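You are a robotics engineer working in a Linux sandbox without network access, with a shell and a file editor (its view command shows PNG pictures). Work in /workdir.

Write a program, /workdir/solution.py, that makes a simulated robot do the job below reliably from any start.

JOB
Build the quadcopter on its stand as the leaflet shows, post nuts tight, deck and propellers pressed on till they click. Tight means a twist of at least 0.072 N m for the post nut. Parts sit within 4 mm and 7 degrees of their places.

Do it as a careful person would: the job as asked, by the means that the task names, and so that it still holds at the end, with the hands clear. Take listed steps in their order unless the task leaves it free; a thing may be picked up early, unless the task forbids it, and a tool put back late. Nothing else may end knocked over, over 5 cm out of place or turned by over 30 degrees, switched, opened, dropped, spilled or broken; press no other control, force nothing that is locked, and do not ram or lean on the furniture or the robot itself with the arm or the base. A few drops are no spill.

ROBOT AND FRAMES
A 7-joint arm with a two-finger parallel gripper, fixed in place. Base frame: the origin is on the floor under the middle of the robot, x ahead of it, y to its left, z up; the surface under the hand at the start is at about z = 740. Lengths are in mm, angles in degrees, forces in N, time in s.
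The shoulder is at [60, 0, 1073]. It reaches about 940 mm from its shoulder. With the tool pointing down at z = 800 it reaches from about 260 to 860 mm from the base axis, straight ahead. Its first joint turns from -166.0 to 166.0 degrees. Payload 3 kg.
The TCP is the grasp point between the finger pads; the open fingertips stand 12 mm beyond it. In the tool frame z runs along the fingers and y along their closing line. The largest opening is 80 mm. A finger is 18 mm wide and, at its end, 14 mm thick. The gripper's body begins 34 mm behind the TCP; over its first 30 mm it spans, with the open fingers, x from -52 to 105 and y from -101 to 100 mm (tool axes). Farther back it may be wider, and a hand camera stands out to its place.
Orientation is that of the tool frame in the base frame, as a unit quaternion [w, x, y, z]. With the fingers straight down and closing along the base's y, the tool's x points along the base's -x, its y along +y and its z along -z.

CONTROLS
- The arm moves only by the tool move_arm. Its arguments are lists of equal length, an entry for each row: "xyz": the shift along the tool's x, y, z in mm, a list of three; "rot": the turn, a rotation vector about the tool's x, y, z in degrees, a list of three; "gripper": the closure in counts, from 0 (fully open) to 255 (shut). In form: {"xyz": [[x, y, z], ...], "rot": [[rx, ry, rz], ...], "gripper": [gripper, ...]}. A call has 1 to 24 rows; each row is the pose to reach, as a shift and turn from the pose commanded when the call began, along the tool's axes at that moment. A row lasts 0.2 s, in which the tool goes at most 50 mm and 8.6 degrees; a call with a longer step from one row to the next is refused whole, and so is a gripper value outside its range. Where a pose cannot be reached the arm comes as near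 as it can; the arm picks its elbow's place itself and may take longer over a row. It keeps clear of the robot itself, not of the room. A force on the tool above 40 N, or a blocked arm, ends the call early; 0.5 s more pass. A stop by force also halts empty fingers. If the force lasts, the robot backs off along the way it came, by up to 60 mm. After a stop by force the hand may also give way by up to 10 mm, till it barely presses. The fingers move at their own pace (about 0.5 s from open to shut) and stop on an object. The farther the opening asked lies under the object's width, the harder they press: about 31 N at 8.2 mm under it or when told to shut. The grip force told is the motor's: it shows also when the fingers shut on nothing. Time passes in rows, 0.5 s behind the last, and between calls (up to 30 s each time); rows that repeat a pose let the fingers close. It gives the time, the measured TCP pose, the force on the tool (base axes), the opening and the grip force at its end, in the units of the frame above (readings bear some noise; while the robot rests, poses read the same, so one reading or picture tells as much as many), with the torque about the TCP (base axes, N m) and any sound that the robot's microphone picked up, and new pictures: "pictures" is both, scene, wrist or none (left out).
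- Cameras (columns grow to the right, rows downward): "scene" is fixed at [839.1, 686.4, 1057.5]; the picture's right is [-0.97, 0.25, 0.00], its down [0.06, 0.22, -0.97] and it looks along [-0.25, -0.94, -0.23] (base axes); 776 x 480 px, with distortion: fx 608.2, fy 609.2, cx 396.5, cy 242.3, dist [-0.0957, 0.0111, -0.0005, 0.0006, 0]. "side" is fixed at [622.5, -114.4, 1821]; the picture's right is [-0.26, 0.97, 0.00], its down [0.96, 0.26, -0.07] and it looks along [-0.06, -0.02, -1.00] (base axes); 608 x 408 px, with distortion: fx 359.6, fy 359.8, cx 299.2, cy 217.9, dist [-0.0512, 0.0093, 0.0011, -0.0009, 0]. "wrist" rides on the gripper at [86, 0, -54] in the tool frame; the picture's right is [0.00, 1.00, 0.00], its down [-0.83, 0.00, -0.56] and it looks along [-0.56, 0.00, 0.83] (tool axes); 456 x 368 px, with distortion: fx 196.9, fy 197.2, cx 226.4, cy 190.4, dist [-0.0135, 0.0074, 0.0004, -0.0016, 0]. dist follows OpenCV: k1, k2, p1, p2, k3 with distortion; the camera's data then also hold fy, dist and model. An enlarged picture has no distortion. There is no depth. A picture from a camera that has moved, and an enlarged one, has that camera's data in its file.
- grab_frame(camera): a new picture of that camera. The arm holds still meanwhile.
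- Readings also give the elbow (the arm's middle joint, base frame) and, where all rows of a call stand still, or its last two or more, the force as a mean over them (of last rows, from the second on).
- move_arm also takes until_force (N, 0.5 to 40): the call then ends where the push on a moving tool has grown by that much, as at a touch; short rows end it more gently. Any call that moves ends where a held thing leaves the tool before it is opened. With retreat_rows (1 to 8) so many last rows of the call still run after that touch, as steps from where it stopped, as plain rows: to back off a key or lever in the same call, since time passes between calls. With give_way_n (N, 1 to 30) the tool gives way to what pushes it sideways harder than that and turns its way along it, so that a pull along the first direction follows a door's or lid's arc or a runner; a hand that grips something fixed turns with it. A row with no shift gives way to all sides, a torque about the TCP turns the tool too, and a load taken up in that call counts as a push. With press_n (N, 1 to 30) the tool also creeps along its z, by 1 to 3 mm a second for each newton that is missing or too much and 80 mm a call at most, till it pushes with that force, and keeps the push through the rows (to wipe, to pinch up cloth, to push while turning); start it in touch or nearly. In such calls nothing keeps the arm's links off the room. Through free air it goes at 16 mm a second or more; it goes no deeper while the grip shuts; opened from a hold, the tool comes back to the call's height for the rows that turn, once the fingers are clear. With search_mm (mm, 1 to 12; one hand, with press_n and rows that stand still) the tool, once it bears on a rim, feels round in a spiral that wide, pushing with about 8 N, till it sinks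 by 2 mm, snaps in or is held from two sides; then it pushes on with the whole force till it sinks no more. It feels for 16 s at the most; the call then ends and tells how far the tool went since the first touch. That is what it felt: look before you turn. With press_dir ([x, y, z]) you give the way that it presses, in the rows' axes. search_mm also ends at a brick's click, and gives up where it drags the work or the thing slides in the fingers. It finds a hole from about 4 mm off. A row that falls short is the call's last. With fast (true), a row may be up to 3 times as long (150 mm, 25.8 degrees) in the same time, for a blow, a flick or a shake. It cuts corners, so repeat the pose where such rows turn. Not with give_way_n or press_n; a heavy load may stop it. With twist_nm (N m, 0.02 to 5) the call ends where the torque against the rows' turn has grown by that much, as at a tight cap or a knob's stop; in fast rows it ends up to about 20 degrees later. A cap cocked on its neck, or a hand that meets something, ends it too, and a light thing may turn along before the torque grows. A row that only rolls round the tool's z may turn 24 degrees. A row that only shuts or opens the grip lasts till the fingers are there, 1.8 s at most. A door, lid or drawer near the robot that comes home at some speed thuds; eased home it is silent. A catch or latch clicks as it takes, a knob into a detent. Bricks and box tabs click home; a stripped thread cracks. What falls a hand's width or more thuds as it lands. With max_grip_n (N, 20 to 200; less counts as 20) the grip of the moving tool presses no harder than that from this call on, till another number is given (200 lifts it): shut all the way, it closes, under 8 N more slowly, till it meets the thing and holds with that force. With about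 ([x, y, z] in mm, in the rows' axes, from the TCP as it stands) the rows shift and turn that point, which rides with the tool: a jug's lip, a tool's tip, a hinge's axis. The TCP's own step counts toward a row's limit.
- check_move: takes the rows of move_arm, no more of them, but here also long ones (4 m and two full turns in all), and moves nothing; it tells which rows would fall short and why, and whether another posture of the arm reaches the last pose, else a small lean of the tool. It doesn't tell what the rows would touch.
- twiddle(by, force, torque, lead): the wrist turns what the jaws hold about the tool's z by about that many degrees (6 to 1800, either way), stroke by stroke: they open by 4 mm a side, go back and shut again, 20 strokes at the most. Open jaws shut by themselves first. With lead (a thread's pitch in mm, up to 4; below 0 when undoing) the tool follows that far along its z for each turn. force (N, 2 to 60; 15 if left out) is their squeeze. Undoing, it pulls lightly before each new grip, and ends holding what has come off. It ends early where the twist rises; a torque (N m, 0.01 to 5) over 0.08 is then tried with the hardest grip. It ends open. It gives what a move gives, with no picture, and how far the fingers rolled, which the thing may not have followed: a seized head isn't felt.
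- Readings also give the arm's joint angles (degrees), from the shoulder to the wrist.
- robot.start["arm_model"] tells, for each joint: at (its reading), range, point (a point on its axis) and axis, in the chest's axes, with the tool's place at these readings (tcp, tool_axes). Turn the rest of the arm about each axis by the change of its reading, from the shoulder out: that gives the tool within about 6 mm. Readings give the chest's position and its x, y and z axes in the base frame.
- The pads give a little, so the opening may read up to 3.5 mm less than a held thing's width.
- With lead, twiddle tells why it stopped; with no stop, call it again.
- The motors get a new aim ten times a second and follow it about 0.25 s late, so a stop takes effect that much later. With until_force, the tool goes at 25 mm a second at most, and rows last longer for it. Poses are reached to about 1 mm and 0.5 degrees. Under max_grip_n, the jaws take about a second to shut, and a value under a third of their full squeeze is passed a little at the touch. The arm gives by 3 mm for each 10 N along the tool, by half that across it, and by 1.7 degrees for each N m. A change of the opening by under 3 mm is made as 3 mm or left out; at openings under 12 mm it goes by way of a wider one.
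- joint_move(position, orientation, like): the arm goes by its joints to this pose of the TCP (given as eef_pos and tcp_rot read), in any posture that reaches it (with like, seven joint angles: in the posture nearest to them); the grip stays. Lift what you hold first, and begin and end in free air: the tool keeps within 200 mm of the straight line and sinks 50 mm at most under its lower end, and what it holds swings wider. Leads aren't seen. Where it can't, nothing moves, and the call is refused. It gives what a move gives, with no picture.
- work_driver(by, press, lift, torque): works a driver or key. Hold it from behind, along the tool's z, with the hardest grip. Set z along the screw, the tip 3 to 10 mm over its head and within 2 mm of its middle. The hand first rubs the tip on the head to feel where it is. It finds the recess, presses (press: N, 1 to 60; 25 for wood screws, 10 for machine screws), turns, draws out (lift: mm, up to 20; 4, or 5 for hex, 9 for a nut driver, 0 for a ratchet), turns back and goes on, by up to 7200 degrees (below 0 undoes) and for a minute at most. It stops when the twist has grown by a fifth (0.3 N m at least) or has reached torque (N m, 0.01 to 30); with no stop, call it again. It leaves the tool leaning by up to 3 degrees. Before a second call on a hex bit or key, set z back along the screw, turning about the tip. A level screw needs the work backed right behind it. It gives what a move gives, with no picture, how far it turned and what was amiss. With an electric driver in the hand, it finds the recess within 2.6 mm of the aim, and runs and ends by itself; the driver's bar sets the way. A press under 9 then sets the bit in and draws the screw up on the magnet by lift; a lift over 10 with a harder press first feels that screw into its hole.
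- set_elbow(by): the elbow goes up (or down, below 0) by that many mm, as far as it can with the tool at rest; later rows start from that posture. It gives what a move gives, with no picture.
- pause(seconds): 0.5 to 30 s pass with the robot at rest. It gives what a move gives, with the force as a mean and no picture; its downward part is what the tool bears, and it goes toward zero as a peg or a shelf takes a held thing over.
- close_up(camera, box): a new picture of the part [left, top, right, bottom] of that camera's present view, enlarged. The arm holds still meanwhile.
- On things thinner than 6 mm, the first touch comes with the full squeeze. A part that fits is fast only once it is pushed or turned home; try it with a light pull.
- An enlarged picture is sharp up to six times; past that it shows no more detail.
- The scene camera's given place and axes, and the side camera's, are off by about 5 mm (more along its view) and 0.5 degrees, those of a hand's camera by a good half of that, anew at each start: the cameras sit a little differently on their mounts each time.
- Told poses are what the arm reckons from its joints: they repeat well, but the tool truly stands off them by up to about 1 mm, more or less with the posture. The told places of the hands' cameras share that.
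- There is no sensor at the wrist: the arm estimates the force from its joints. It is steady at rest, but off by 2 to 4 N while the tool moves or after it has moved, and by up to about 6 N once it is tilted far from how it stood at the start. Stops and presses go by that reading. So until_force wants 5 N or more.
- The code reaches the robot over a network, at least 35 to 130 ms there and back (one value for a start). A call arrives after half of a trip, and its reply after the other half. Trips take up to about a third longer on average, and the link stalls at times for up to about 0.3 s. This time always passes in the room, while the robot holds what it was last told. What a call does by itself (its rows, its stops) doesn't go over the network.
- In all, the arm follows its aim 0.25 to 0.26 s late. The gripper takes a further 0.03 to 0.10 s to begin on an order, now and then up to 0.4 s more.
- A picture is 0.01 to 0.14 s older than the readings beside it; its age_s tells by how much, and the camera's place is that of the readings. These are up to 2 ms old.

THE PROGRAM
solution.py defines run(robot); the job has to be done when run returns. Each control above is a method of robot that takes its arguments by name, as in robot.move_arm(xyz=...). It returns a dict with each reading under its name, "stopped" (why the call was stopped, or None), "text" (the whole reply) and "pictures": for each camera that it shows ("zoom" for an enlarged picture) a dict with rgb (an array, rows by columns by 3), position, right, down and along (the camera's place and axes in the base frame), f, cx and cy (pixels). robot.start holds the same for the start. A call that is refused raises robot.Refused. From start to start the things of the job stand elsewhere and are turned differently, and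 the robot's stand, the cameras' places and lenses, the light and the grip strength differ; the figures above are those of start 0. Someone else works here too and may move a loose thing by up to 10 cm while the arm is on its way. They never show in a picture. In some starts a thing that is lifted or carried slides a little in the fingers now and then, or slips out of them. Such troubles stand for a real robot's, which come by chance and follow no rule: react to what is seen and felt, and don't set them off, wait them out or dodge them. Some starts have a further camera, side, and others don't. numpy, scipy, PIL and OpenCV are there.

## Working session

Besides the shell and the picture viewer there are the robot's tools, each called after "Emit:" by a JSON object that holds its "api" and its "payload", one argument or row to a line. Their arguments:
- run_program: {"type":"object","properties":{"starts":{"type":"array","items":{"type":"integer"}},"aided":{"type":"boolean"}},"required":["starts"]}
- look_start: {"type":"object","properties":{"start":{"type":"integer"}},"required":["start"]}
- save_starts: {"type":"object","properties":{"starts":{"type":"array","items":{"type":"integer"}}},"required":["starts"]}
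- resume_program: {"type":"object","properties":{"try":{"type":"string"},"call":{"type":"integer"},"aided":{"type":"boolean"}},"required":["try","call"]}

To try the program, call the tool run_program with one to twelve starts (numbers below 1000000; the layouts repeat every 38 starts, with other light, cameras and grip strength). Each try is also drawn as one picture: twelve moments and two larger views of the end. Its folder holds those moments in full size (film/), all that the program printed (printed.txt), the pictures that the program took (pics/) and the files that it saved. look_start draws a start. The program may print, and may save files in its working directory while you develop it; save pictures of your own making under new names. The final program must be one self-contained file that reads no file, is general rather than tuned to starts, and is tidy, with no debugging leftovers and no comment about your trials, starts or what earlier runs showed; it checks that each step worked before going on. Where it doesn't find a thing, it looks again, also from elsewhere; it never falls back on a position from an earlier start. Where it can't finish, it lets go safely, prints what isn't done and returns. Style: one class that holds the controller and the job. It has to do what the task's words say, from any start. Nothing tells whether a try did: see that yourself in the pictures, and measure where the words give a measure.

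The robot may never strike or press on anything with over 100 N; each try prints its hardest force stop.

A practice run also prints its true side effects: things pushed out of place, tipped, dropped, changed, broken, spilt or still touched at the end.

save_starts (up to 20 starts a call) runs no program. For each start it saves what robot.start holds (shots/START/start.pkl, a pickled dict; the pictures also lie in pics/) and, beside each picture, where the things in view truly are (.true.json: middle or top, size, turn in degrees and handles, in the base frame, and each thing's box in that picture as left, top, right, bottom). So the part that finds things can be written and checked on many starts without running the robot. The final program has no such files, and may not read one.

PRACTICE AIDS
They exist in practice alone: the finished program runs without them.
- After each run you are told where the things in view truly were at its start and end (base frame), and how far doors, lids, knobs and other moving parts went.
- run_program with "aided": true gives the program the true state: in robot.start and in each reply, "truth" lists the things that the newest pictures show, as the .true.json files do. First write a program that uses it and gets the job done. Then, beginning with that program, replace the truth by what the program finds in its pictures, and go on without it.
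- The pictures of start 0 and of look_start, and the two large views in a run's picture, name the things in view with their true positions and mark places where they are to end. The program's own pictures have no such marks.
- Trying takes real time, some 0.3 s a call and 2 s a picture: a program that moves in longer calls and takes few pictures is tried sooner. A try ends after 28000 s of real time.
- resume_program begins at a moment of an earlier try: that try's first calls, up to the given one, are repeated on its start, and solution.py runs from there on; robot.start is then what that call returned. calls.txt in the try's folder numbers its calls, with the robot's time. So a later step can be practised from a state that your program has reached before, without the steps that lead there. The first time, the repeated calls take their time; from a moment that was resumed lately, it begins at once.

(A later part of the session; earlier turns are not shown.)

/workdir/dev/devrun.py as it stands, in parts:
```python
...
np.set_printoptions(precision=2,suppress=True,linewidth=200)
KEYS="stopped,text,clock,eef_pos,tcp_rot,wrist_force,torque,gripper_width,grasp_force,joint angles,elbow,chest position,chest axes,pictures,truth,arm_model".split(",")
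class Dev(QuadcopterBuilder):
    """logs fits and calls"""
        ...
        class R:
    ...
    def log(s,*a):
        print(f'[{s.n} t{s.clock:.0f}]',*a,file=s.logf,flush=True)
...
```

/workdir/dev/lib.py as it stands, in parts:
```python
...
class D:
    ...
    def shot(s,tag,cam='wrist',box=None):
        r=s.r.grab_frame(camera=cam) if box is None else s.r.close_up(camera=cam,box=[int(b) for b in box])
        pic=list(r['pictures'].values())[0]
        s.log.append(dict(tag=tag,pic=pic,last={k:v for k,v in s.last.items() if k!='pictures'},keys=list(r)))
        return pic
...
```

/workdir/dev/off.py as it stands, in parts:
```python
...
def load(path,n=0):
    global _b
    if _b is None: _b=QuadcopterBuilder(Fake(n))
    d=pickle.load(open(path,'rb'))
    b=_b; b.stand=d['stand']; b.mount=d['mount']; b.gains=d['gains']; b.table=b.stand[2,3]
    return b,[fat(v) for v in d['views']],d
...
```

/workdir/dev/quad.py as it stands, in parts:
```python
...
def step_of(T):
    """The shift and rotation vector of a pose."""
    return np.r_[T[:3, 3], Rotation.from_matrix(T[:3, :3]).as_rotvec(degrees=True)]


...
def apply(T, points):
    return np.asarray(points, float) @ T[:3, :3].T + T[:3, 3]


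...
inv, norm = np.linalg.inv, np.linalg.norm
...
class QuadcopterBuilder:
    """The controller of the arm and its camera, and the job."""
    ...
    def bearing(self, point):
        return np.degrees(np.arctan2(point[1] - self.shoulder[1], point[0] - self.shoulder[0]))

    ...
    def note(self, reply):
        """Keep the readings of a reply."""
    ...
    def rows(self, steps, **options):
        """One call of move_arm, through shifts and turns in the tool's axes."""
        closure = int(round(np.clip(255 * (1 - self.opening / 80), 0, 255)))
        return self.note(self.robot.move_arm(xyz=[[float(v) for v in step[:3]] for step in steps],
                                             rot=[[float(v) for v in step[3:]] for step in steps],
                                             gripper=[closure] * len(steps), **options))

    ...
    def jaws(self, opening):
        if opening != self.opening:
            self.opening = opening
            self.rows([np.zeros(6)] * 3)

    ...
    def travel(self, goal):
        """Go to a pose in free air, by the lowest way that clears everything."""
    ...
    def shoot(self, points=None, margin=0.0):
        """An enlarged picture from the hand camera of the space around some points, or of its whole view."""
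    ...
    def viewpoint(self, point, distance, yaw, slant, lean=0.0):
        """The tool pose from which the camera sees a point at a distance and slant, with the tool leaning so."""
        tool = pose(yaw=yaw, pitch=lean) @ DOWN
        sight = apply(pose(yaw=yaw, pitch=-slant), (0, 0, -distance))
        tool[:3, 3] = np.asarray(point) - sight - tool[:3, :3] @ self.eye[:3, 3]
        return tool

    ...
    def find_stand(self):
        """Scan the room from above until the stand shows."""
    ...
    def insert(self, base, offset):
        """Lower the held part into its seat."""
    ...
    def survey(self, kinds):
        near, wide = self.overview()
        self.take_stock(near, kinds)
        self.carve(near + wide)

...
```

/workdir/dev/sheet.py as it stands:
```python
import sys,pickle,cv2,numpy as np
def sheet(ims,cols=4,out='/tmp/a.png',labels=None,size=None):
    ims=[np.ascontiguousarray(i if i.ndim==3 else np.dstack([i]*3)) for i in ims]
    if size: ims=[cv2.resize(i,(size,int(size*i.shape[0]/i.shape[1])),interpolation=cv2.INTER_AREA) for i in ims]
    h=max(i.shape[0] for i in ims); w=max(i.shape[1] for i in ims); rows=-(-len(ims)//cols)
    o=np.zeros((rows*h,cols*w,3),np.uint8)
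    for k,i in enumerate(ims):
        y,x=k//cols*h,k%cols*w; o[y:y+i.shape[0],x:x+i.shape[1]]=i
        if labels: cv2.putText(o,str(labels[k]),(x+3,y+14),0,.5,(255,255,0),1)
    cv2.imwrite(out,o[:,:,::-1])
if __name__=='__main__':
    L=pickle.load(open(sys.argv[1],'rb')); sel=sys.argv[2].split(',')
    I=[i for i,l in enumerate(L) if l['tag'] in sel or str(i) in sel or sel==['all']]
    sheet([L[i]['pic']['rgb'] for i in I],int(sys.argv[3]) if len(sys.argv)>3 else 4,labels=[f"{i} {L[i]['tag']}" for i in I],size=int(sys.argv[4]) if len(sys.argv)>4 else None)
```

Emit:
{"api": "run_program", "payload": {
  "starts": [4,7,1,2],
  "aided": true
}}

```text
start 4: the program ran to its end; ended at 480 s after 433 calls; force stops 0; side effects: qd nut3 is still touched; picture: runs/011_start4/film.png
truly, at the start (base frame, mm): frame plate middle [439.0, 569.0, 749.0], turned 129.0 degrees; red motor arm middle [315.0, 480.0, 755.0], turned -133.0 degrees; red motor arm middle [186.0, 487.0, 755.0], turned -36.0 degrees; black motor arm middle [279.0, 542.0, 755.0], turned -114.0 degrees; black motor arm middle [423.0, 715.0, 755.0], turned -83.0 degrees; power board middle [646.0, 292.0, 752.0], turned -45.0 degrees; autopilot board middle [703.0, 221.0, 753.0], turned 42.0 degrees; flight camera middle [726.0, 289.0, 751.0], turned -8.0 degrees; small battery middle [787.0, 267.0, 753.0], turned -81.0 degrees; post nut middle [307.0, 350.0, 747.0], turned -103.0 degrees; post nut middle [687.0, -23.0, 747.0], turned -145.0 degrees; post nut middle [633.0, -7.0, 747.0], turned 16.0 degrees; post nut middle [606.0, 331.0, 747.0], turned -159.0 degrees; battery deck middle [546.0, 247.0, 748.0], turned -162.0 degrees; orange propeller middle [643.0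, 72.0, 747.0], turned -35.0 degrees; white propeller middle [558.0, 83.0, 747.0], turned -44.0 degrees
truly, at the end (base frame, mm): frame plate middle [475.0, 384.0, 769.0], turned -45.0 degrees; red motor arm middle [407.0, 384.0, 779.0], turned -179.0 degrees; red motor arm middle [475.0, 316.0, 779.0], turned -90.0 degrees; black motor arm middle [543.0, 384.0, 779.0], turned 0.0 degrees; black motor arm middle [475.0, 451.0, 779.0], turned 90.0 degrees; power board middle [475.0, 385.0, 771.0], turned -135.0 degrees; autopilot board middle [703.0, 221.0, 753.0], turned 42.0 degrees; flight camera middle [726.0, 289.0, 751.0], turned -8.0 degrees; small battery middle [787.0, 267.0, 753.0], turned -81.0 degrees; post nut middle [306.0, 350.0, 747.0], turned -13.0 degrees; post nut middle [264.0, 485.0, 754.0], turned 70.0 degrees; post nut middle [633.0, -7.0, 747.0], turned 16.0 degrees; post nut middle [308.0, 528.0, 802.0], turned -149.0 degrees; battery deck middle [546.0, 247.0, 748.0], turned -162.0 degrees; orange propeller middle [643.0, 72.0, 747.0], turned -35.0 degrees; white propeller middle [558.0, 83.0, 747.0], turned -44.0 degrees
Setback('the nut does not sit in the fingers as it should')

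start 7: the program ran to its end; ended at 280 s after 264 calls; force stops 0; side effects: qd arm2 is still touched; picture: runs/011_start7/film.png
truly, at the start (base frame, mm): frame plate middle [356.0, 478.0, 749.0], turned 111.0 degrees; red motor arm middle [568.0, 679.0, 755.0], turned -177.0 degrees; red motor arm middle [297.0, 627.0, 755.0], turned 94.0 degrees; black motor arm middle [380.0, 636.0, 755.0], turned -109.0 degrees; black motor arm middle [605.0, 542.0, 755.0], turned 72.0 degrees; power board middle [508.0, 157.0, 752.0], turned -92.0 degrees; autopilot board middle [513.0, 65.0, 753.0], turned 0.0 degrees; flight camera middle [619.0, 334.0, 751.0], turned -110.0 degrees; small battery middle [718.0, -22.0, 753.0], turned 69.0 degrees; post nut middle [323.0, 259.0, 747.0], turned -145.0 degrees; post nut middle [620.0, 52.0, 747.0], turned 171.0 degrees; post nut middle [601.0, 234.0, 747.0], turned -43.0 degrees; post nut middle [568.0, 323.0, 747.0], turned -73.0 degrees; battery deck middle [502.0, -27.0, 748.0], turned -174.0 degrees; orange propeller middle [570.0, 13.0, 747.0], turned -91.0 degrees; white propeller middle [358.0, -15.0, 747.0], turned 46.0 degrees
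truly, at the end (base frame, mm): frame plate middle [458.0, 336.0, 769.0], turned -90.0 degrees; red motor arm middle [411.0, 383.0, 779.0], turned 135.0 degrees; red motor arm middle [411.0, 288.0, 779.0], turned -135.0 degrees; black motor arm middle [380.0, 636.0, 756.0], turned -110.0 degrees; black motor arm middle [605.0, 542.0, 755.0], turned 72.0 degrees; power board middle [508.0, 157.0, 752.0], turned -92.0 degrees; autopilot board middle [513.0, 65.0, 753.0], turned 0.0 degrees; flight camera middle [619.0, 334.0, 751.0], turned -110.0 degrees; small battery middle [718.0, -22.0, 753.0], turned 69.0 degrees; post nut middle [323.0, 259.0, 747.0], turned -145.0 degrees; post nut middle [620.0, 52.0, 747.0], turned 171.0 degrees; post nut middle [601.0, 234.0, 747.0], turned -43.0 degrees; post nut middle [568.0, 323.0, 747.0], turned -73.0 degrees; battery deck middle [502.0, -27.0, 748.0], turned -174.0 degrees; orange propeller middle [570.0, 13.0, 747.0], turned -91.0 degrees; white propeller middle [358.0, -15.0, 747.0], turned 46.0 degrees
Setback('the black arm does not sit in the fingers as it should')

start 1: the program ran to its end; ended at 74 s after 69 calls; force stops 0; side effects: qd plate is still touched; picture: runs/011_start1/film.png
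truly, at the start (base frame, mm): frame plate middle [582.0, 570.0, 755.0], turned 66.0 degrees; red motor arm middle [367.0, 367.0, 755.0], turned 32.0 degrees; red motor arm middle [298.0, 533.0, 755.0], turned 93.0 degrees; black motor arm middle [402.0, 493.0, 755.0], turned 75.0 degrees; black motor arm middle [496.0, 430.0, 755.0], turned 118.0 degrees; power board middle [513.0, 50.0, 752.0], turned -90.0 degrees; autopilot board middle [510.0, -44.0, 753.0], turned 1.0 degrees; flight camera middle [625.0, 412.0, 751.0], turned -52.0 degrees; small battery middle [702.0, -12.0, 753.0], turned -6.0 degrees; post nut middle [311.0, -198.0, 747.0], turned -61.0 degrees; post nut middle [344.0, -35.0, 747.0], turned 22.0 degrees; post nut middle [299.0, 289.0, 747.0], turned -163.0 degrees; post nut middle [303.0, 201.0, 747.0], turned 64.0 degrees; battery deck middle [586.0, -139.0, 748.0], turned -96.0 degrees; orange propeller middle [333.0, 77.0, 747.0], turned -178.0 degrees; white propeller middle [289.0, -21.0, 747.0], turned -75.0 degrees
truly, at the end (base frame, mm): frame plate middle [581.0, 569.0, 798.0], turned 65.0 degrees; red motor arm middle [367.0, 367.0, 755.0], turned 32.0 degrees; red motor arm middle [298.0, 533.0, 755.0], turned 93.0 degrees; black motor arm middle [402.0, 493.0, 755.0], turned 75.0 degrees; black motor arm middle [496.0, 430.0, 755.0], turned 118.0 degrees; power board middle [513.0, 50.0, 752.0], turned -90.0 degrees; autopilot board middle [510.0, -44.0, 753.0], turned 1.0 degrees; flight camera middle [625.0, 412.0, 751.0], turned -52.0 degrees; small battery middle [702.0, -12.0, 753.0], turned -6.0 degrees; post nut middle [311.0, -198.0, 747.0], turned -61.0 degrees; post nut middle [344.0, -35.0, 747.0], turned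 22.0 degrees; post nut middle [299.0, 289.0, 747.0], turned -163.0 degrees; post nut middle [303.0, 201.0, 747.0], turned 64.0 degrees; battery deck middle [586.0, -139.0, 748.0], turned -96.0 degrees; orange propeller middle [333.0, 77.0, 747.0], turned -178.0 degrees; white propeller middle [289.0, -21.0, 747.0], turned -75.0 degrees
Setback('no free place for the plate')

start 2: the program ran to its end; ended at 106 s after 94 calls; force stops 0; side effects: none; picture: runs/011_start2/film.png
truly, at the start (base frame, mm): frame plate middle [586.0, 405.0, 759.0], turned 26.0 degrees; red motor arm middle [391.0, 467.0, 755.0], turned -100.0 degrees; red motor arm middle [307.0, 467.0, 755.0], turned 91.0 degrees; black motor arm middle [530.0, 299.0, 755.0], turned 4.0 degrees; black motor arm middle [345.0, 233.0, 755.0], turned 67.0 degrees; power board middle [513.0, -50.0, 752.0], turned -90.0 degrees; autopilot board middle [513.0, -135.0, 753.0], turned 0.0 degrees; flight camera middle [639.0, 136.0, 751.0], turned -54.0 degrees; small battery middle [590.0, -71.0, 753.0], turned -40.0 degrees; post nut middle [449.0, -76.0, 747.0], turned -11.0 degrees; post nut middle [449.0, 21.0, 747.0], turned -91.0 degrees; post nut middle [370.0, -55.0, 747.0], turned 59.0 degrees; post nut middle [729.0, -146.0, 747.0], turned -25.0 degrees; battery deck middle [606.0, -202.0, 748.0], turned -111.0 degrees; orange propeller middle [315.0, 22.0, 747.0], turned -80.0 degrees; white propeller middle [288.0, -130.0, 747.0], turned -86.0 degrees
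truly, at the end (base frame, mm): frame plate middle [458.0, 135.0, 769.0], turned -90.0 degrees; red motor arm middle [388.0, 467.0, 755.0], turned -99.0 degrees; red motor arm middle [307.0, 467.0, 755.0], turned 91.0 degrees; black motor arm middle [530.0, 299.0, 755.0], turned 4.0 degrees; black motor arm middle [345.0, 233.0, 755.0], turned 67.0 degrees; power board middle [513.0, -50.0, 752.0], turned -90.0 degrees; autopilot board middle [513.0, -135.0, 753.0], turned 0.0 degrees; flight camera middle [639.0, 136.0, 751.0], turned -54.0 degrees; small battery middle [590.0, -71.0, 753.0], turned -40.0 degrees; post nut middle [449.0, -76.0, 747.0], turned -11.0 degrees; post nut middle [449.0, 21.0, 747.0], turned -91.0 degrees; post nut middle [370.0, -55.0, 747.0], turned 59.0 degrees; post nut middle [729.0, -146.0, 747.0], turned -25.0 degrees; battery deck middle [606.0, -202.0, 748.0], turned -111.0 degrees; orange propeller middle [315.0, 22.0, 747.0], turned -80.0 degrees; white propeller middle [288.0, -130.0, 747.0], turned -86.0 degrees
Setback('a move was stopped: stopped in row 2: the held thing left the tool; the commanded pose is now the measured one')
```

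```bash
cd /workdir; grep -v "SAVE" runs/011_start4/log.txt | cut -c1-190 | sed -n '1,30p'; echo ...; grep -v "SAVE" runs/011_start4/log.txt | cut -c1-190 | tail -42; grep -c drift runs/011_start4/log.txt
```

```text
[1 t1]    key: mean force [0.14, 0.03, -0.26]
[1 t1]    key: joints allow a turn about the tool's z of [60.0, -260.0]
[3 t4]     drift [-0.76  0.34  0.37 -0.12  0.03  0.1 ]
[5 t5]     drift [ 0.58 -0.36 -0.08  0.01 -0.09  0.05]
[10 t10]     drift [ 0.39  0.58  0.28 -0.09  0.05  0.04]
[13 t12]     drift [-0.14  0.44  0.01  0.    0.03  0.06]
[14 t12]     drift [-0.4   0.2  -0.28  0.05 -0.01 -0.02]
[16 t16]     drift [-0.62  0.74 -0.22 -0.07 -0.06  0.07]
[19 t17]     drift [-0.28  0.74 -0.02 -0.18 -0.06 -0.01]
[20 t17]     drift [-0.08  0.73  0.91 -0.03 -0.02  0.05]
[22 t20]     drift [-0.96  0.4  -0.19 -0.13  0.03  0.02]
[26 t27]     drift [-0.43 -0.36 -0.17 -0.07 -0.08 -0.07]
[28 t29]     drift [-0.19 -0.11 -0.32 -0.05 -0.01  0.13]
[30 t31]     drift [-0.05  0.5   0.39 -0.16  0.1   0.05]
[32 t34]     drift [-0.54  0.72 -0.06 -0.09 -0.03  0.18]
[34 t37]     drift [-1.3  -0.27 -0.15 -0.07 -0.    0.15]
[34 t37] 18
[36 t44]     drift [-1.34 -0.02 -0.44  0.07  0.06 -0.23]
[37 t44]     drift [ 0.25 -0.01 -0.46  0.21  0.15 -0.17]
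[39 t46]     drift [-0.58  0.45 -0.09 -0.09 -0.08  0.02]
[39 t46] locate plate [-105.27 -157.02   -0.67] yaw 173.6 tilt 0.1 moved 0.5 fits 4 shown 0.85 o001
[39 t46] grasp plate grip [-0.   0.  12.2] yaw -0 lean 0 w 55.8 o 65.8
[41 t52]    key: mean force [-0.58, 0.49, 0.51]
[41 t52]    key: joints allow a turn about the tool's z of [130.0, -250.0]
[42 t52]     drift [ 0.36  0.01 -0.24 -0.06  0.03  0.02]
[43 t53]    key: joints allow a turn about the tool's z of [130.0, -260.0]
[44 t54]    key: joints allow a turn about the tool's z of [130.0, -250.0]
[45 t55]    key: joints allow a turn about the tool's z of [130.0, -250.0]
[46 t55]    key: joints allow a turn about the tool's z of [120.0, -250.0]
[47 t57]    key: joints allow a turn about the tool's z of [130.0, -260.0]
...
[416 t462] locate lying nut [  26.8  -219.81   -0.71] yaw 174.6 tilt 0.1 moved 1.3 fits 17 shown 0.82 o071
[416 t462] grasp lying nut grip [ 6.12  0.   15.65] yaw -0 lean 45 w 14 o 24
[419 t466]    key: mean force [0.0, -0.12, 1.57]
[419 t466]    key: joints allow a turn about the tool's z of [110.0, -260.0]
[420 t466]     drift [-0.05  0.36  0.3  -0.13  0.05  0.07]
[421 t468]    key: joints allow a turn about the tool's z of [110.0, -250.0]
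[422 t468]    key: joints allow a turn about the tool's z of [110.0, -250.0]
[423 t469]    key: joints allow a turn about the tool's z of [110.0, -250.0]
[424 t470]    key: joints allow a turn about the tool's z of [110.0, -250.0]
[425 t472]    key: joints allow a turn about the tool's z of [110.0, -250.0]
[425 t472]   descend left -0.16 err [-0.1   0.01  0.12 -0.13 -0.16  0.31] F [ 0.5 -1.2  0.5]
[426 t473]    key: mean force [0.73, -1.49, 0.89]
[426 t473]    key: joints allow a turn about the tool's z of [110.0, -250.0]
[427 t473]     drift [ 0.04  0.07  0.52 -0.09  0.1   0.02]
[427 t473]   held lying nut w 12.9 d [-0.    0.01  0.  ] dp [-0.02 -0.01 -0.02] fits 1 shown 0.45 o072 TRUE [ 0.2  0.3 -1.1] tilt 90
[428 t474]    key: joints allow a turn about the tool's z of [110.0, -260.0]
[429 t474]     drift [-0.13  0.33  0.22 -0.14 -0.04  0.06]
[429 t474]   held lying nut w 12.9 d [0.   0.01 0.  ] dp [-0.02  0.01 -0.02] fits 1 shown 0.35 o073 TRUE [ 0.3  0.2 -1.6] tilt 90
[433 t480]     drift [ 0.16  0.1  -0.61 -0.09  0.06  0.08]
[433 t480]   held nut w 12.7 d [-0.  0.  0.] dp [0. 0. 0.] fits 1 shown 0.27 o074 TRUE [-0.9  0.3 -0.5] tilt 43
[433 t480] SETBACK the nut does not sit in the fingers as it should
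[433 t480] Traceback (most recent call last):
  File "solution.py", line 37, in run
    step('nut',[(plate,pose(yaw=yaw)@pose(20,20,10.2,y)) for y in range(0,360,45)],screw)
    ~~~~^^^^^^^^^^^^^^^^^^^^^^^^^^^^^^^^^^^^^^^^^^^^^^^^^^^^^^^^^^^^^^^^^^^^^^^^^^^^^^^^^
  File "solution.py", line 10, in step
    base,off=b.fetch(kind,seats)
             ~~~~~~~^^^^^^^^^^^^
  File "/workdir/dev/quad.py", line 1152, in fetch
    thing = self.set_down(plan, lean=-28)
  File "/workdir/dev/devrun.py", line 75, in set_down
    t=super().set_down(*a,**k); s.log('set down',t['kind'],s.rel(t['pose'])); return t
  File "/workdir/dev/quad.py", line 1112, in set_down
    self.check_held()
    ~~~~~~~~~~~~~~~^^
  File "/workdir/dev/devrun.py", line 60, in check_held
    try: super().check_held(*a,**k)
         ~~~~~~~~~~~~~~~~~~^^^^^^^^
  File "/workdir/dev/quad.py", line 1000, in check_held
    raise Setback(f"the {held['kind']} does not sit in the fingers as it should")
quad.Setback: the nut does not sit in the fingers as it should

99
```

```bash
cd /workdir; for s in 7 1 2; do echo == $s; grep -v "drift\|^  File\|^    [a-z~^]" runs/011_start$s/log.txt | cut -c1-190 | tail -14; done
```

```text
== 7
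[260 t275]    key: joints allow a turn about the tool's z of [330.0, -40.0]
[261 t276]    key: joints allow a turn about the tool's z of [330.0, -40.0]
[262 t278]    key: joints allow a turn about the tool's z of [330.0, -40.0]
[262 t278]   descend left -0.85 err [-0.59  0.28  0.85  0.35  0.11  0.21] F [-0.7 -0.3 -0.7]
[263 t280]    key: mean force [-0.58, -0.24, -0.74]
[263 t280]    key: joints allow a turn about the tool's z of [330.0, -40.0]
[264 t280]   held black arm w 12.7 d [ 0. -0.  0.] dp [0. 0. 0.] fits 1 shown 0.30 o046 TRUE [-1.3  0.3 -0. ] tilt 0
[264 t280] SETBACK the black arm does not sit in the fingers as it should
[264 t280] Traceback (most recent call last):
              ~~~~^^^^^^^^^^^^^^^^^^^^^^^^^^^^^^^^^^^^^^^^^^^^^^
             ~~~~~~~^^^^^^^^^^^^
         ~~~~~~~~~~~~~~~~~~^^^^^^^^
quad.Setback: the black arm does not sit in the fingers as it should

== 1
[63 t68]    key: joints allow a turn about the tool's z of [60.0, -290.0]
[64 t69]    key: joints allow a turn about the tool's z of [60.0, -290.0]
[65 t71]    key: joints allow a turn about the tool's z of [60.0, -290.0]
[65 t71]   descend left 0.47 err [ 0.04  0.15 -0.47 -0.22  0.06  0.16] F [0.  1.1 0.3]
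[66 t72]    key: mean force [-1.02, 0.74, 3.45]
[66 t72]    key: joints allow a turn about the tool's z of [60.0, -290.0]
[67 t72]   held plate w 43.5 d [-0.   -0.07 -0.07] dp [ 0.37 -0.04 -0.  ] fits 1 shown 0.37 o003 TRUE [-0.  -1.7  0.6] tilt 10
[68 t74]    key: joints allow a turn about the tool's z of [60.0, -290.0]
[69 t74]   held plate w 43.5 d [-0.   -0.07 -0.02] dp [ 0.14 -0.01 -0.  ] fits 1 shown 0.38 o004 TRUE [ 0.2 -1.7  0.7] tilt 10
[69 t74] SETBACK no free place for the plate
[69 t74] Traceback (most recent call last):
             ~~~~~~~^^^^^^^^^^^^
quad.Setback: no free place for the plate

== 2
[91 t104]    key: joints allow a turn about the tool's z of [180.0, -220.0]
[91 t104]   descend left 0.83 err [ 0.1  -0.58 -0.83 -0.16  0.01 -0.13] F [-0.5  0.2  1. ]
[92 t105]    key: mean force [-0.41, 0.15, 0.98]
[92 t105]    key: joints allow a turn about the tool's z of [180.0, -220.0]
[93 t105]   held red arm w 12.6 d [-0.01 -0.02 -0.19] dp [ 0.06 -0.15  0.  ] fits 1 shown 0.68 o011 TRUE [-0.6 -0.3  3.1] tilt 0
[94 t106]    stopped: stopped in row 2: the held thing left the tool; the commanded pose is now the measured one F [ 0.3  0.7 -0.8]
[94 t106]    key: joints allow a turn about the tool's z of [180.0, -220.0]
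[94 t106]    key: stopped in row 2 the held thing left the tool; the commanded pose is now the measured one
[94 t106] SETBACK a move was stopped: stopped in row 2: the held thing left the tool; the commanded pose is now the measured one
[94 t106] Traceback (most recent call last):
              ~~~~^^^^^^^^^^^^^^^^^^^^^^^^^^^^^^^^^^^^^^^^^^^^^^
             ~~~~~~~^^^^^^^^^^^^
quad.Setback: a move was stopped: stopped in row 2: the held thing left the tool; the commanded pose is now the measured one
```

```bash
cd /workdir; sed -i 's/"stopped,text,clock/"mean force,joints allow a turn about the tool'"'"'s z of,stopped,text,clock/' dev/devrun.py
cat > dev/lg.sh <<'E'
#!/bin/bash
# lg.sh RUN : filtered log
grep -v "key: joints\|key: mean\|key: stopped\|drift\|SAVE\|^  File\|^    [a-z~^]\|^ *~*\^*~*$" /workdir/runs/$1/log.txt | cut -c1-${2:-185}
E
chmod +x dev/lg.sh; dev/lg.sh 011_start4 | tail -42; dev/lg.sh 011_start2 | tail -9
cat > dev/ov.py <<'E'
import sys,glob,cv2,numpy as np
from sheet import sheet
# ov.py RUN:1,2 RUN2:5 [cols size]
ims=[];L=[]; a=sys.argv[1:]
for spec in [x for x in a if ':' in x]:
    d,ks=spec.split(':')
    for k in ks.split(','):
        for f in sorted(glob.glob(f'/workdir/runs/{d}/o{int(k):03d}_*.jpg')):
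            im=cv2.imread(f)[:,:,::-1]
            for j in range(im.shape[1]//456): ims.append(im[:,j*456:(j+1)*456]); L.append(d[-3:]+' '+f.split('/')[-1][:-4])
r=[int(x) for x in a if ':' not in x]
sheet(ims,r[0] if r else 4,labels=L,size=r[1] if len(r)>1 else None)
E
dev/py dev/ov.py 011_start4:71,72,73,74 011_start7:45,46 011_start1:3 011_start2:10,11 4
```

```text
[311 t346]   held lying nut w 27.9 d [-0.    0.    0.01] dp [-0.01 -0.   -0.01] fits 1 shown 0.74 o057 TRUE [-0.4  1.1 -0.1] tilt 92
[313 t348]   descend left -0.65 err [-0.29  0.19  0.65  0.33 -0.05  0.08] F [-0.8  0.   4.1]
[315 t351] set down lying nut [  76.93 -225.19    0.  ] yaw 59.4 tilt 0.1
[320 t355] locate lying nut [  79.24 -226.72   -0.41] yaw 59.0 tilt 25.4 moved 1.1 fits 16 shown 0.84 o058
[320 t355] grasp lying nut grip [ 6. -0. 17.] yaw 90 lean 0 w 28.1 o 38.1
[328 t363]   descend left 0.05 err [-0.18  0.23 -0.14  0.02 -0.19  0.39] F [-1.3  1.1 -1.3]
[330 t365]   held lying nut w 27.7 d [ 0.    0.   -0.01] dp [-0.04 -0.   -0.01] fits 1 shown 0.73 o059 TRUE [ 0.2 -0.  -0.7] tilt 92
[332 t366]   held lying nut w 27.7 d [-0.  0. -0.] dp [-0.03 -0.01 -0.01] fits 1 shown 0.66 o060 TRUE [ 0.2  0.4 -1.8] tilt 92
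[334 t368]   held lying nut w 27.7 d [-0.    0.   -0.01] dp [-0.02 -0.02 -0.01] fits 1 shown 0.69 o061 TRUE [ 0.4  1.  -1.3] tilt 92
[336 t370]   descend left -0.94 err [-0.02  0.11  0.94  0.15 -0.08 -0.1 ] F [-2.3  0.1  0.3]
[338 t373] set down lying nut [  76.85 -225.14    0.  ] yaw 58.6 tilt 0.1
[343 t377] locate lying nut [  78.68 -226.58   -0.96] yaw 60.0 tilt 0.1 moved 2.4 fits 14 shown 0.85 o062
[343 t377] grasp lying nut grip [ 6.12  0.   15.65] yaw -0 lean 45 w 14 o 24
[353 t389]   descend left 0.04 err [ 0.1  -0.22  0.03  0.18  0.22  0.1 ] F [0.7 2.4 1.2]
[355 t390]   held lying nut w 12.9 d [ 0.01 -0.01 -0.  ] dp [0.02 0.01 0.02] fits 1 shown 0.43 o063 TRUE [1.7 0.4 0.4] tilt 90
[357 t392]   held lying nut w 12.9 d [ 0.01 -0.01 -0.  ] dp [0.02 0.01 0.03] fits 1 shown 0.54 o064 TRUE [ 2.2 -0.  -0.7] tilt 90
[363 t402]   held nut w 12.9 d [ 0.02 -0.   -0.02] dp [0.02 0.05 0.03] fits 1 shown 0.64 o065 TRUE [ 1.4  0.2 -1.1] tilt 17
[365 t405]   descend left 0.2 err [-0.1   0.29 -0.18 -0.04  0.24 -0.1 ] F [-0.4 -1.3  0.6]
[367 t408] set down nut [  80. -220.    0.] yaw 40.0 tilt 0.1
[374 t414] locate lying nut [149.14 -91.71  -0.26] yaw -148.1 tilt 0.1 moved 140.7 fits 17 shown 0.79 o066
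[374 t414] grasp lying nut grip [-0.   0.  20.3] yaw -0 lean 0 w 14 o 24
[382 t423]   descend left -0.42 err [-0.37  0.15  0.42 -0.18 -0.14  0.01] F [-0.5 -1.7  0.7]
[383 t424]    stopped: stopped in row 3: the held thing left the tool; the commanded pose is now the measured one F [-0.7  0.5  1.1]
[384 t426] SETBACK the fingers did not get the lying nut
[391 t434] locate lying nut [-50.15 124.07   0.79] yaw 156.1 tilt 25.2 moved 3.6 fits 16 shown 0.85 o067
[391 t434] grasp lying nut grip [ 6. -0. 17.] yaw 90 lean 0 w 28.1 o 38.1
[399 t445]   descend left -0.14 err [-0.21 -0.32  0.25  0.1   0.28  0.13] F [0.9 0.4 2.2]
[401 t446]   held lying nut w 27.7 d [0.   0.   0.01] dp [-0.    0.05 -0.  ] fits 1 shown 0.64 o068 TRUE [-1.  -1.3  0.7] tilt 91
[403 t448]   held lying nut w 27.7 d [ 0.  0. -0.] dp [-0.    0.01 -0.  ] fits 1 shown 0.67 o069 TRUE [-1.1 -1.5  1.2] tilt 91
[407 t452]   held lying nut w 27.7 d [0. 0. 0.] dp [-0.02  0.02 -0.  ] fits 1 shown 0.60 o070 TRUE [-0.7 -1.6  0.2] tilt 91
[409 t455]    stopped: stopped in row 5: the force on the tool changed by as much as was asked; the commanded pose now lies on the row's line, as far along as the tool got F [-2.8 -0.2 
[409 t455]   descend left 0.4 err [ 0.37 -0.34 -0.4  -0.14 -0.34  0.05] F [-2.8 -0.2  0.5]
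[411 t458] set down lying nut [  26.01 -220.46   -0.01] yaw 175.6 tilt 0.1
[416 t462] locate lying nut [  26.8  -219.81   -0.71] yaw 174.6 tilt 0.1 moved 1.3 fits 17 shown 0.82 o071
[416 t462] grasp lying nut grip [ 6.12  0.   15.65] yaw -0 lean 45 w 14 o 24
[425 t472]   descend left -0.16 err [-0.1   0.01  0.12 -0.13 -0.16  0.31] F [ 0.5 -1.2  0.5]
[427 t473]   held lying nut w 12.9 d [-0.    0.01  0.  ] dp [-0.02 -0.01 -0.02] fits 1 shown 0.45 o072 TRUE [ 0.2  0.3 -1.1] tilt 90
[429 t474]   held lying nut w 12.9 d [0.   0.01 0.  ] dp [-0.02  0.01 -0.02] fits 1 shown 0.35 o073 TRUE [ 0.3  0.2 -1.6] tilt 90
[433 t480]   held nut w 12.7 d [-0.  0.  0.] dp [0. 0. 0.] fits 1 shown 0.27 o074 TRUE [-0.9  0.3 -0.5] tilt 43
[433 t480] SETBACK the nut does not sit in the fingers as it should
[433 t480] Traceback (most recent call last):
quad.Setback: the nut does not sit in the fingers as it should
[79 t91] SETBACK the red arm has moved
[84 t96] locate red arm [  65.27 -341.41    0.74] yaw 80.0 tilt 0.1 moved 4.8 fits 2 shown 0.88 o010
[84 t96] grasp red arm grip [ 0.  -0.  13.2] yaw 180 lean 0 w 14.2 o 24.2
[91 t104]   descend left 0.83 err [ 0.1  -0.58 -0.83 -0.16  0.01 -0.13] F [-0.5  0.2  1. ]
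[93 t105]   held red arm w 12.6 d [-0.01 -0.02 -0.19] dp [ 0.06 -0.15  0.  ] fits 1 shown 0.68 o011 TRUE [-0.6 -0.3  3.1] tilt 0
[94 t106]    stopped: stopped in row 2: the held thing left the tool; the commanded pose is now the measured one F [ 0.3  0.7 -0.8]
[94 t106] SETBACK a move was stopped: stopped in row 2: the held thing left the tool; the commanded pose is now the measured one
[94 t106] Traceback (most recent call last):
quad.Setback: a move was stopped: stopped in row 2: the held thing left the tool; the commanded pose is now the measured one
```

View /tmp/a.png

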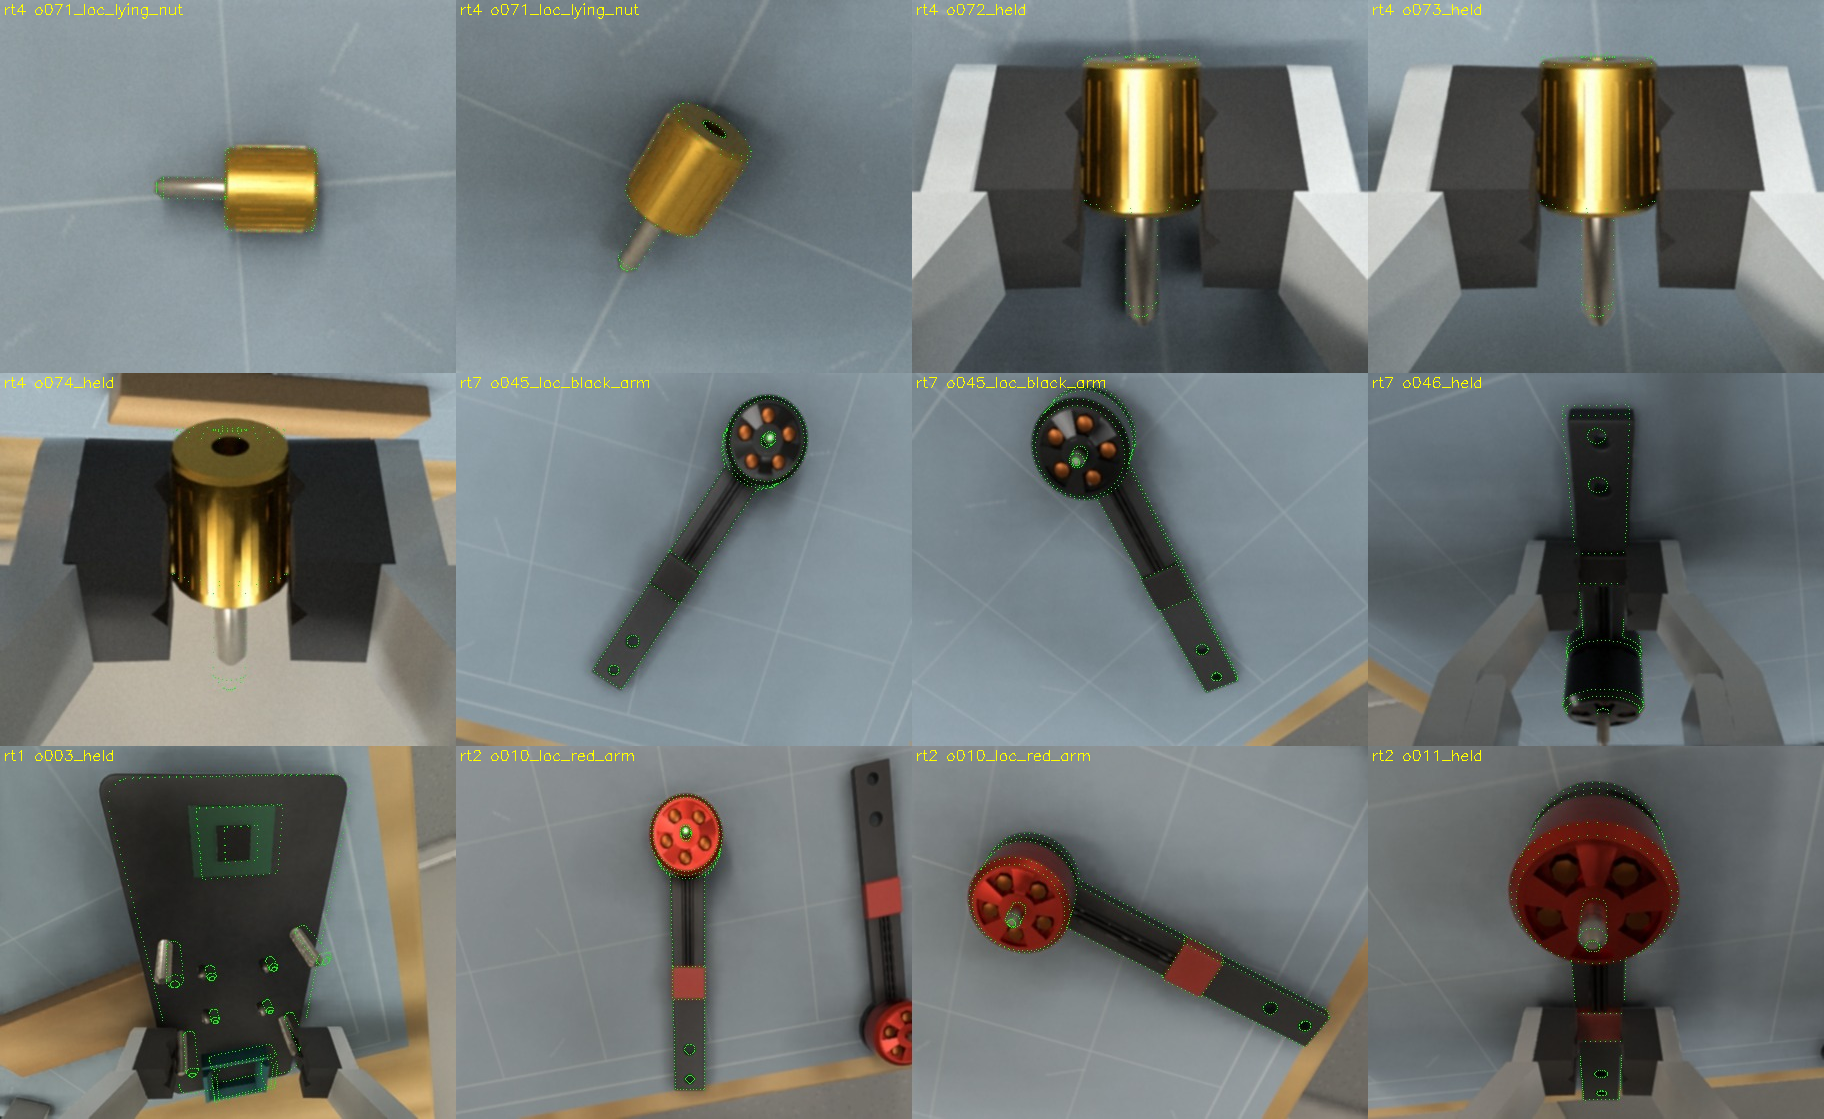

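```bash
cd /workdir; dev/py - <<'E'
import pickle,glob
from quad import *
np.set_printoptions(precision=2,suppress=True)
for f in sorted(glob.glob('runs/0*/state_ready.pkl')+glob.glob('runs/008*/survey.pkl')):
    d=pickle.load(open(f,'rb')); print(f[5:16],round(d['stand'][2,3],2),step_of(d['mount']))
E
dev/lg.sh 011_start2 | head -24; grep drift runs/011_start2/log.txt | tail -12; python - <<'E'
import json,glob
for n in range(20):
    t=json.load(open(glob.glob(f'/workdir/shots/{n}/pics/*scene.true.json')[0]))['things']
    print(min(x['foot_top_z'][0] for x in t),end=' ')
E
```

```text
008_start0/ 740.67 [-0.24 -3.19  5.97 -0.18 -0.    0.31]
008_start1/ 740.13 [ 0.79 -0.39  4.96 -0.16 -0.14  0.53]
008_start10 739.6 [-2.15  0.81  2.98 -0.15 -0.03  0.39]
008_start11 739.93 [ 0.95 -1.7  -1.45  0.14 -0.    0.19]
008_start2/ 739.35 [ 1.92 -2.75  7.89 -0.25  0.18  0.06]
008_start4/ 740.0 [ 1.21  4.16  2.4  -0.18 -0.01 -0.03]
008_start5/ 739.63 [-0.41 -0.35  1.19 -0.18  0.23  0.03]
008_start6/ 740.5 [-1.59  2.66 -0.19 -0.2   0.18  0.26]
008_start7/ 740.16 [ 2.06 -2.57  1.06 -0.15  0.34  0.05]
008_start8/ 740.14 [ 1.   -0.82  3.13  0.12 -0.39 -0.12]
008_start9/ 740.57 [-1.28 -0.1   3.39  0.07 -0.    0.1 ]
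009_start4/ 739.93 [ 1.16  3.94  2.67 -0.22  0.   -0.07]
009_start7/ 740.18 [ 2.09 -2.57  1.06 -0.15  0.33  0.06]
011_start1/ 741.55 [ 0.64  0.44  3.73 -0.12 -0.11  0.56]
011_start2/ 742.12 [ 1.61 -0.72  5.56 -0.1   0.2   0.05]
011_start4/ 740.16 [ 1.15  4.25  2.41 -0.19  0.01 -0.06]
011_start7/ 740.52 [ 2.43 -2.22  0.8  -0.09  0.29  0.01]
[34 t35] 18
[39 t45] locate plate [-127.36 -269.41    9.67] yaw 116.5 tilt 0.1 moved 0.4 fits 2 shown 0.87 o001
[39 t45] grasp plate grip [-0.  0.  9.] yaw -0 lean 0 w 55.8 o 65.8
[47 t58]   descend left 0.68 err [ 0.21 -0.27 -0.68 -0.35  0.08 -0.03] F [0.3 0.5 0.1]
[49 t59]   held plate w 54.9 d [0.02 0.09 0.13] dp [ 0.07 -0.29  0.04] fits 1 shown 0.62 o002 TRUE [1.3 0.5 1. ] tilt 1
[51 t61]   held plate w 54.7 d [0.04 0.   0.  ] dp [ 0.18 -0.04  0.03] fits 1 shown 0.65 o003 TRUE [1.2 0.4 1. ] tilt 1
[54 t69]   held plate w 54.7 d [ 0.02  0.03 -0.05] dp [ 0.03  0.06 -0.01] fits 1 shown 0.61 o004 TRUE [ 1.6 -0.4  1.5] tilt 1
[55 t69]   base stand [-0.02 -0.53  0.34 -0.04  0.13  0.08] shown 0.84 o005
[60 t72]   held plate w 54.7 d [0.02 0.03 0.01] dp [-0.    0.   -0.01] fits 1 shown 0.57 o006 TRUE [1.3 0.4 1.3] tilt 1
[61 t72]   base stand [ 0.03  0.11  0.04 -0.    0.12  0.01] shown 0.80 o007
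[66 t77]   descend left 0.77 err [-0.07 -0.55 -0.77  0.    0.28  0.07] F [0.5 0.9 2.9]
[71 t83] inspect plate [-0.33 -0.3   0.04  0.08 -0.16 -0.04] shown 0.88 o008 TRUE [-0.   0.3  2.5] tilt 0
[76 t88] locate red arm [  65.29 -340.76    5.47] yaw 79.5 tilt 6.6 moved 1.9 fits 8 shown 0.63 o009
[76 t88] grasp red arm grip [ 0.  -0.  13.2] yaw 180 lean 0 w 14.2 o 24.2
[79 t91] SETBACK the red arm has moved
[84 t96] locate red arm [  65.27 -341.41    0.74] yaw 80.0 tilt 0.1 moved 4.8 fits 2 shown 0.88 o010
[84 t96] grasp red arm grip [ 0.  -0.  13.2] yaw 180 lean 0 w 14.2 o 24.2
[91 t104]   descend left 0.83 err [ 0.1  -0.58 -0.83 -0.16  0.01 -0.13] F [-0.5  0.2  1. ]
[93 t105]   held red arm w 12.6 d [-0.01 -0.02 -0.19] dp [ 0.06 -0.15  0.  ] fits 1 shown 0.68 o011 TRUE [-0.6 -0.3  3.1] tilt 0
[94 t106]    stopped: stopped in row 2: the held thing left the tool; the commanded pose is now the measured one F [ 0.3  0.7 -0.8]
[94 t106] SETBACK a move was stopped: stopped in row 2: the held thing left the tool; the commanded pose is now the measured one
[94 t106] Traceback (most recent call last):
quad.Setback: a move was stopped: stopped in row 2: the held thing left the tool; the commanded pose is now the measured one
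[54 t69]     drift [-0.95  0.25  0.06 -0.    0.07  0.05]
[55 t69]     drift [-0.01  0.31  0.24  0.27  0.09 -0.04]
[60 t72]     drift [-0.75  0.45 -0.19 -0.08  0.06 -0.04]
[69 t80]     drift [-0.78  0.22  0.01  0.06 -0.    0.07]
[71 t83]     drift [-0.72  0.95 -0.07  0.04 -0.    0.03]
[73 t86]     drift [-0.53  0.9   0.02 -0.07  0.03  0.1 ]
[76 t88]     drift [ 0.25 -0.04  0.06  0.05 -0.03  0.11]
[79 t91]     drift [-0.17  0.94 -0.09  0.    0.    0.04]
[81 t93]     drift [-0.47  0.83 -0.12 -0.02  0.01  0.04]
[84 t96]     drift [-0.04  0.53  0.01  0.08  0.04 -0.11]
[86 t98]     drift [-0.12  0.94 -0.39 -0.02 -0.01  0.08]
[93 t105]     drift [-0.22  0.79 -0.06  0.09  0.01  0.11]
740.0 740.0 737.0 739.0 740.0 740.0 740.0 740.0 740.0 738.0 740.0 740.0 738.0 737.0 740.0 740.0 740.0 740.0 740.0 740.0 
```

```bash
cd /workdir; dev/py - <<'E'
import pickle
from quad import *
np.set_printoptions(precision=2,suppress=True)
for n in range(10):
    s=pickle.load(open(f'shots/{n}/start.pkl','rb')); w,x,y,z=s['tcp_rot']; F=QuadcopterBuilder.frame
    T=F(s['eef_pos'],Rotation.from_quat([x,y,z,w]).as_matrix().T); p=s['pictures']['wrist']
    print(n,step_of(inv(T)@F(p['position'],[p[k] for k in ('right','down','along')])),p['f'],p['cx'],p['cy'],p['rgb'].shape,s['gripper_width'])
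E
cat > solution.py <<'E'
import sys; sys.path.insert(0,'/workdir/dev')
from devrun import *
def run(robot):
    b=Dev(robot); R=[]
    b.find_stand()
    c=apply(b.stand,(0,0,15)); b.travel(b.viewpoint(c,200,b.bearing(c),25))
    def rec(tag,pic=True):
        if pic:
            p=robot.close_up(camera='wrist',box=[190,120,266,181])['pictures']['zoom']; R.append((tag,'pic',p))
        else: R.append((tag,'read',b.tool.copy(),b.force.copy(),b.reply['clock']))
    for k,st in enumerate([(0,0,0,0,0,0),(10,0,0,0,0,0),(0,1,0,0,0,0),(0,1,0,0,0,0),(0,0,-20,0,0,0),(0,0,20,0,0,0),(-10,-2,0,0,0,0)]):
        b.rows([np.array(st,float)]); rec(f'm{k} {st}',False)
        rec('a'); rec('b'); rec('c')
        b.note(robot.pause(seconds=1)); rec('p1',False); rec('d'); rec('e')
        b.note(robot.pause(seconds=3)); rec('p3',False); rec('f')
    F=[]
    for o in (80,50,20,0):
        b.jaws(o); b.note(robot.pause(seconds=1))
        for y in (-1,1):
            v=b.shoot(apply(b.tool,(0,y*(o/2+7),3)),22); F.append(dict(o=o,w=b.width,y=y,tool=b.tool,p=b.shot['pictures']['zoom']))
    pickle.dump((R,F,b.eye),open('noise.pkl','wb'))
E
```

```text
0 [ 86.69   0.21 -54.17 -26.75 -26.74  87.18] 196.9 226.4 190.4 (368, 456, 3) 80.1
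1 [ 87.    -0.4  -54.1  -26.77 -26.77  86.95] 196.9 226.4 190.4 (368, 456, 3) 79.9
2 [ 86.7   -0.3  -54.   -26.8  -26.82  87.06] 196.9 226.4 190.4 (368, 456, 3) 80.0
3 [ 86.5   -0.4  -54.2  -26.79 -26.81  87.09] 196.9 226.4 190.4 (368, 456, 3) 80.0
4 [ 87.4   -0.07 -53.4  -26.74 -26.86  87.09] 196.9 226.4 190.4 (368, 456, 3) 80.0
5 [ 86.51  -0.7  -53.93 -26.88 -26.83  87.12] 196.9 226.4 190.4 (368, 456, 3) 80.1
6 [ 86.29  -0.71 -54.07 -26.78 -26.71  87.01] 196.9 226.4 190.4 (368, 456, 3) 80.1
7 [ 85.8    0.47 -54.2  -26.79 -26.71  87.18] 196.9 226.4 190.4 (368, 456, 3) 80.1
8 [ 86.7    0.3  -54.   -26.9  -26.72  87.06] 196.9 226.4 190.4 (368, 456, 3) 79.9
9 [ 86.4   -0.06 -54.2  -26.82 -26.76  87.06] 196.9 226.4 190.4 (368, 456, 3) 80.1
```

Emit:
{"api": "run_program", "payload": {
  "starts": [2]
}}

```text
start 2: the program ran to its end; ended at 62 s after 84 calls; force stops 0; side effects: none; picture: runs/012_start2/film.png
truly, at the start (base frame, mm): frame plate middle [586.0, 405.0, 759.0], turned 26.0 degrees; red motor arm middle [391.0, 467.0, 755.0], turned -100.0 degrees; red motor arm middle [307.0, 467.0, 755.0], turned 91.0 degrees; black motor arm middle [530.0, 299.0, 755.0], turned 4.0 degrees; black motor arm middle [345.0, 233.0, 755.0], turned 67.0 degrees; power board middle [513.0, -50.0, 752.0], turned -90.0 degrees; autopilot board middle [513.0, -135.0, 753.0], turned 0.0 degrees; flight camera middle [639.0, 136.0, 751.0], turned -54.0 degrees; small battery middle [590.0, -71.0, 753.0], turned -40.0 degrees; post nut middle [449.0, -76.0, 747.0], turned -11.0 degrees; post nut middle [449.0, 21.0, 747.0], turned -91.0 degrees; post nut middle [370.0, -55.0, 747.0], turned 59.0 degrees; post nut middle [729.0, -146.0, 747.0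], turned -25.0 degrees; battery deck middle [606.0, -202.0, 748.0], turned -111.0 degrees; orange propeller middle [315.0, 22.0, 747.0], turned -80.0 degrees; white propeller middle [288.0, -130.0, 747.0], turned -86.0 degrees
truly, at the end (base frame, mm): frame plate middle [586.0, 405.0, 759.0], turned 26.0 degrees; red motor arm middle [391.0, 467.0, 755.0], turned -100.0 degrees; red motor arm middle [307.0, 467.0, 755.0], turned 91.0 degrees; black motor arm middle [530.0, 299.0, 755.0], turned 4.0 degrees; black motor arm middle [345.0, 233.0, 755.0], turned 67.0 degrees; power board middle [513.0, -50.0, 752.0], turned -90.0 degrees; autopilot board middle [513.0, -135.0, 753.0], turned 0.0 degrees; flight camera middle [639.0, 136.0, 751.0], turned -54.0 degrees; small battery middle [590.0, -71.0, 753.0], turned -40.0 degrees; post nut middle [449.0, -76.0, 747.0], turned -11.0 degrees; post nut middle [449.0, 21.0, 747.0], turned -91.0 degrees; post nut middle [370.0, -55.0, 747.0], turned 59.0 degrees; post nut middle [729.0, -146.0, 747.0], turned -25.0 degrees; battery deck middle [606.0, -202.0, 748.0], turned -111.0 degrees; orange propeller middle [315.0, 22.0, 747.0], turned -80.0 degrees; white propeller middle [288.0, -130.0, 747.0], turned -86.0 degrees
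```

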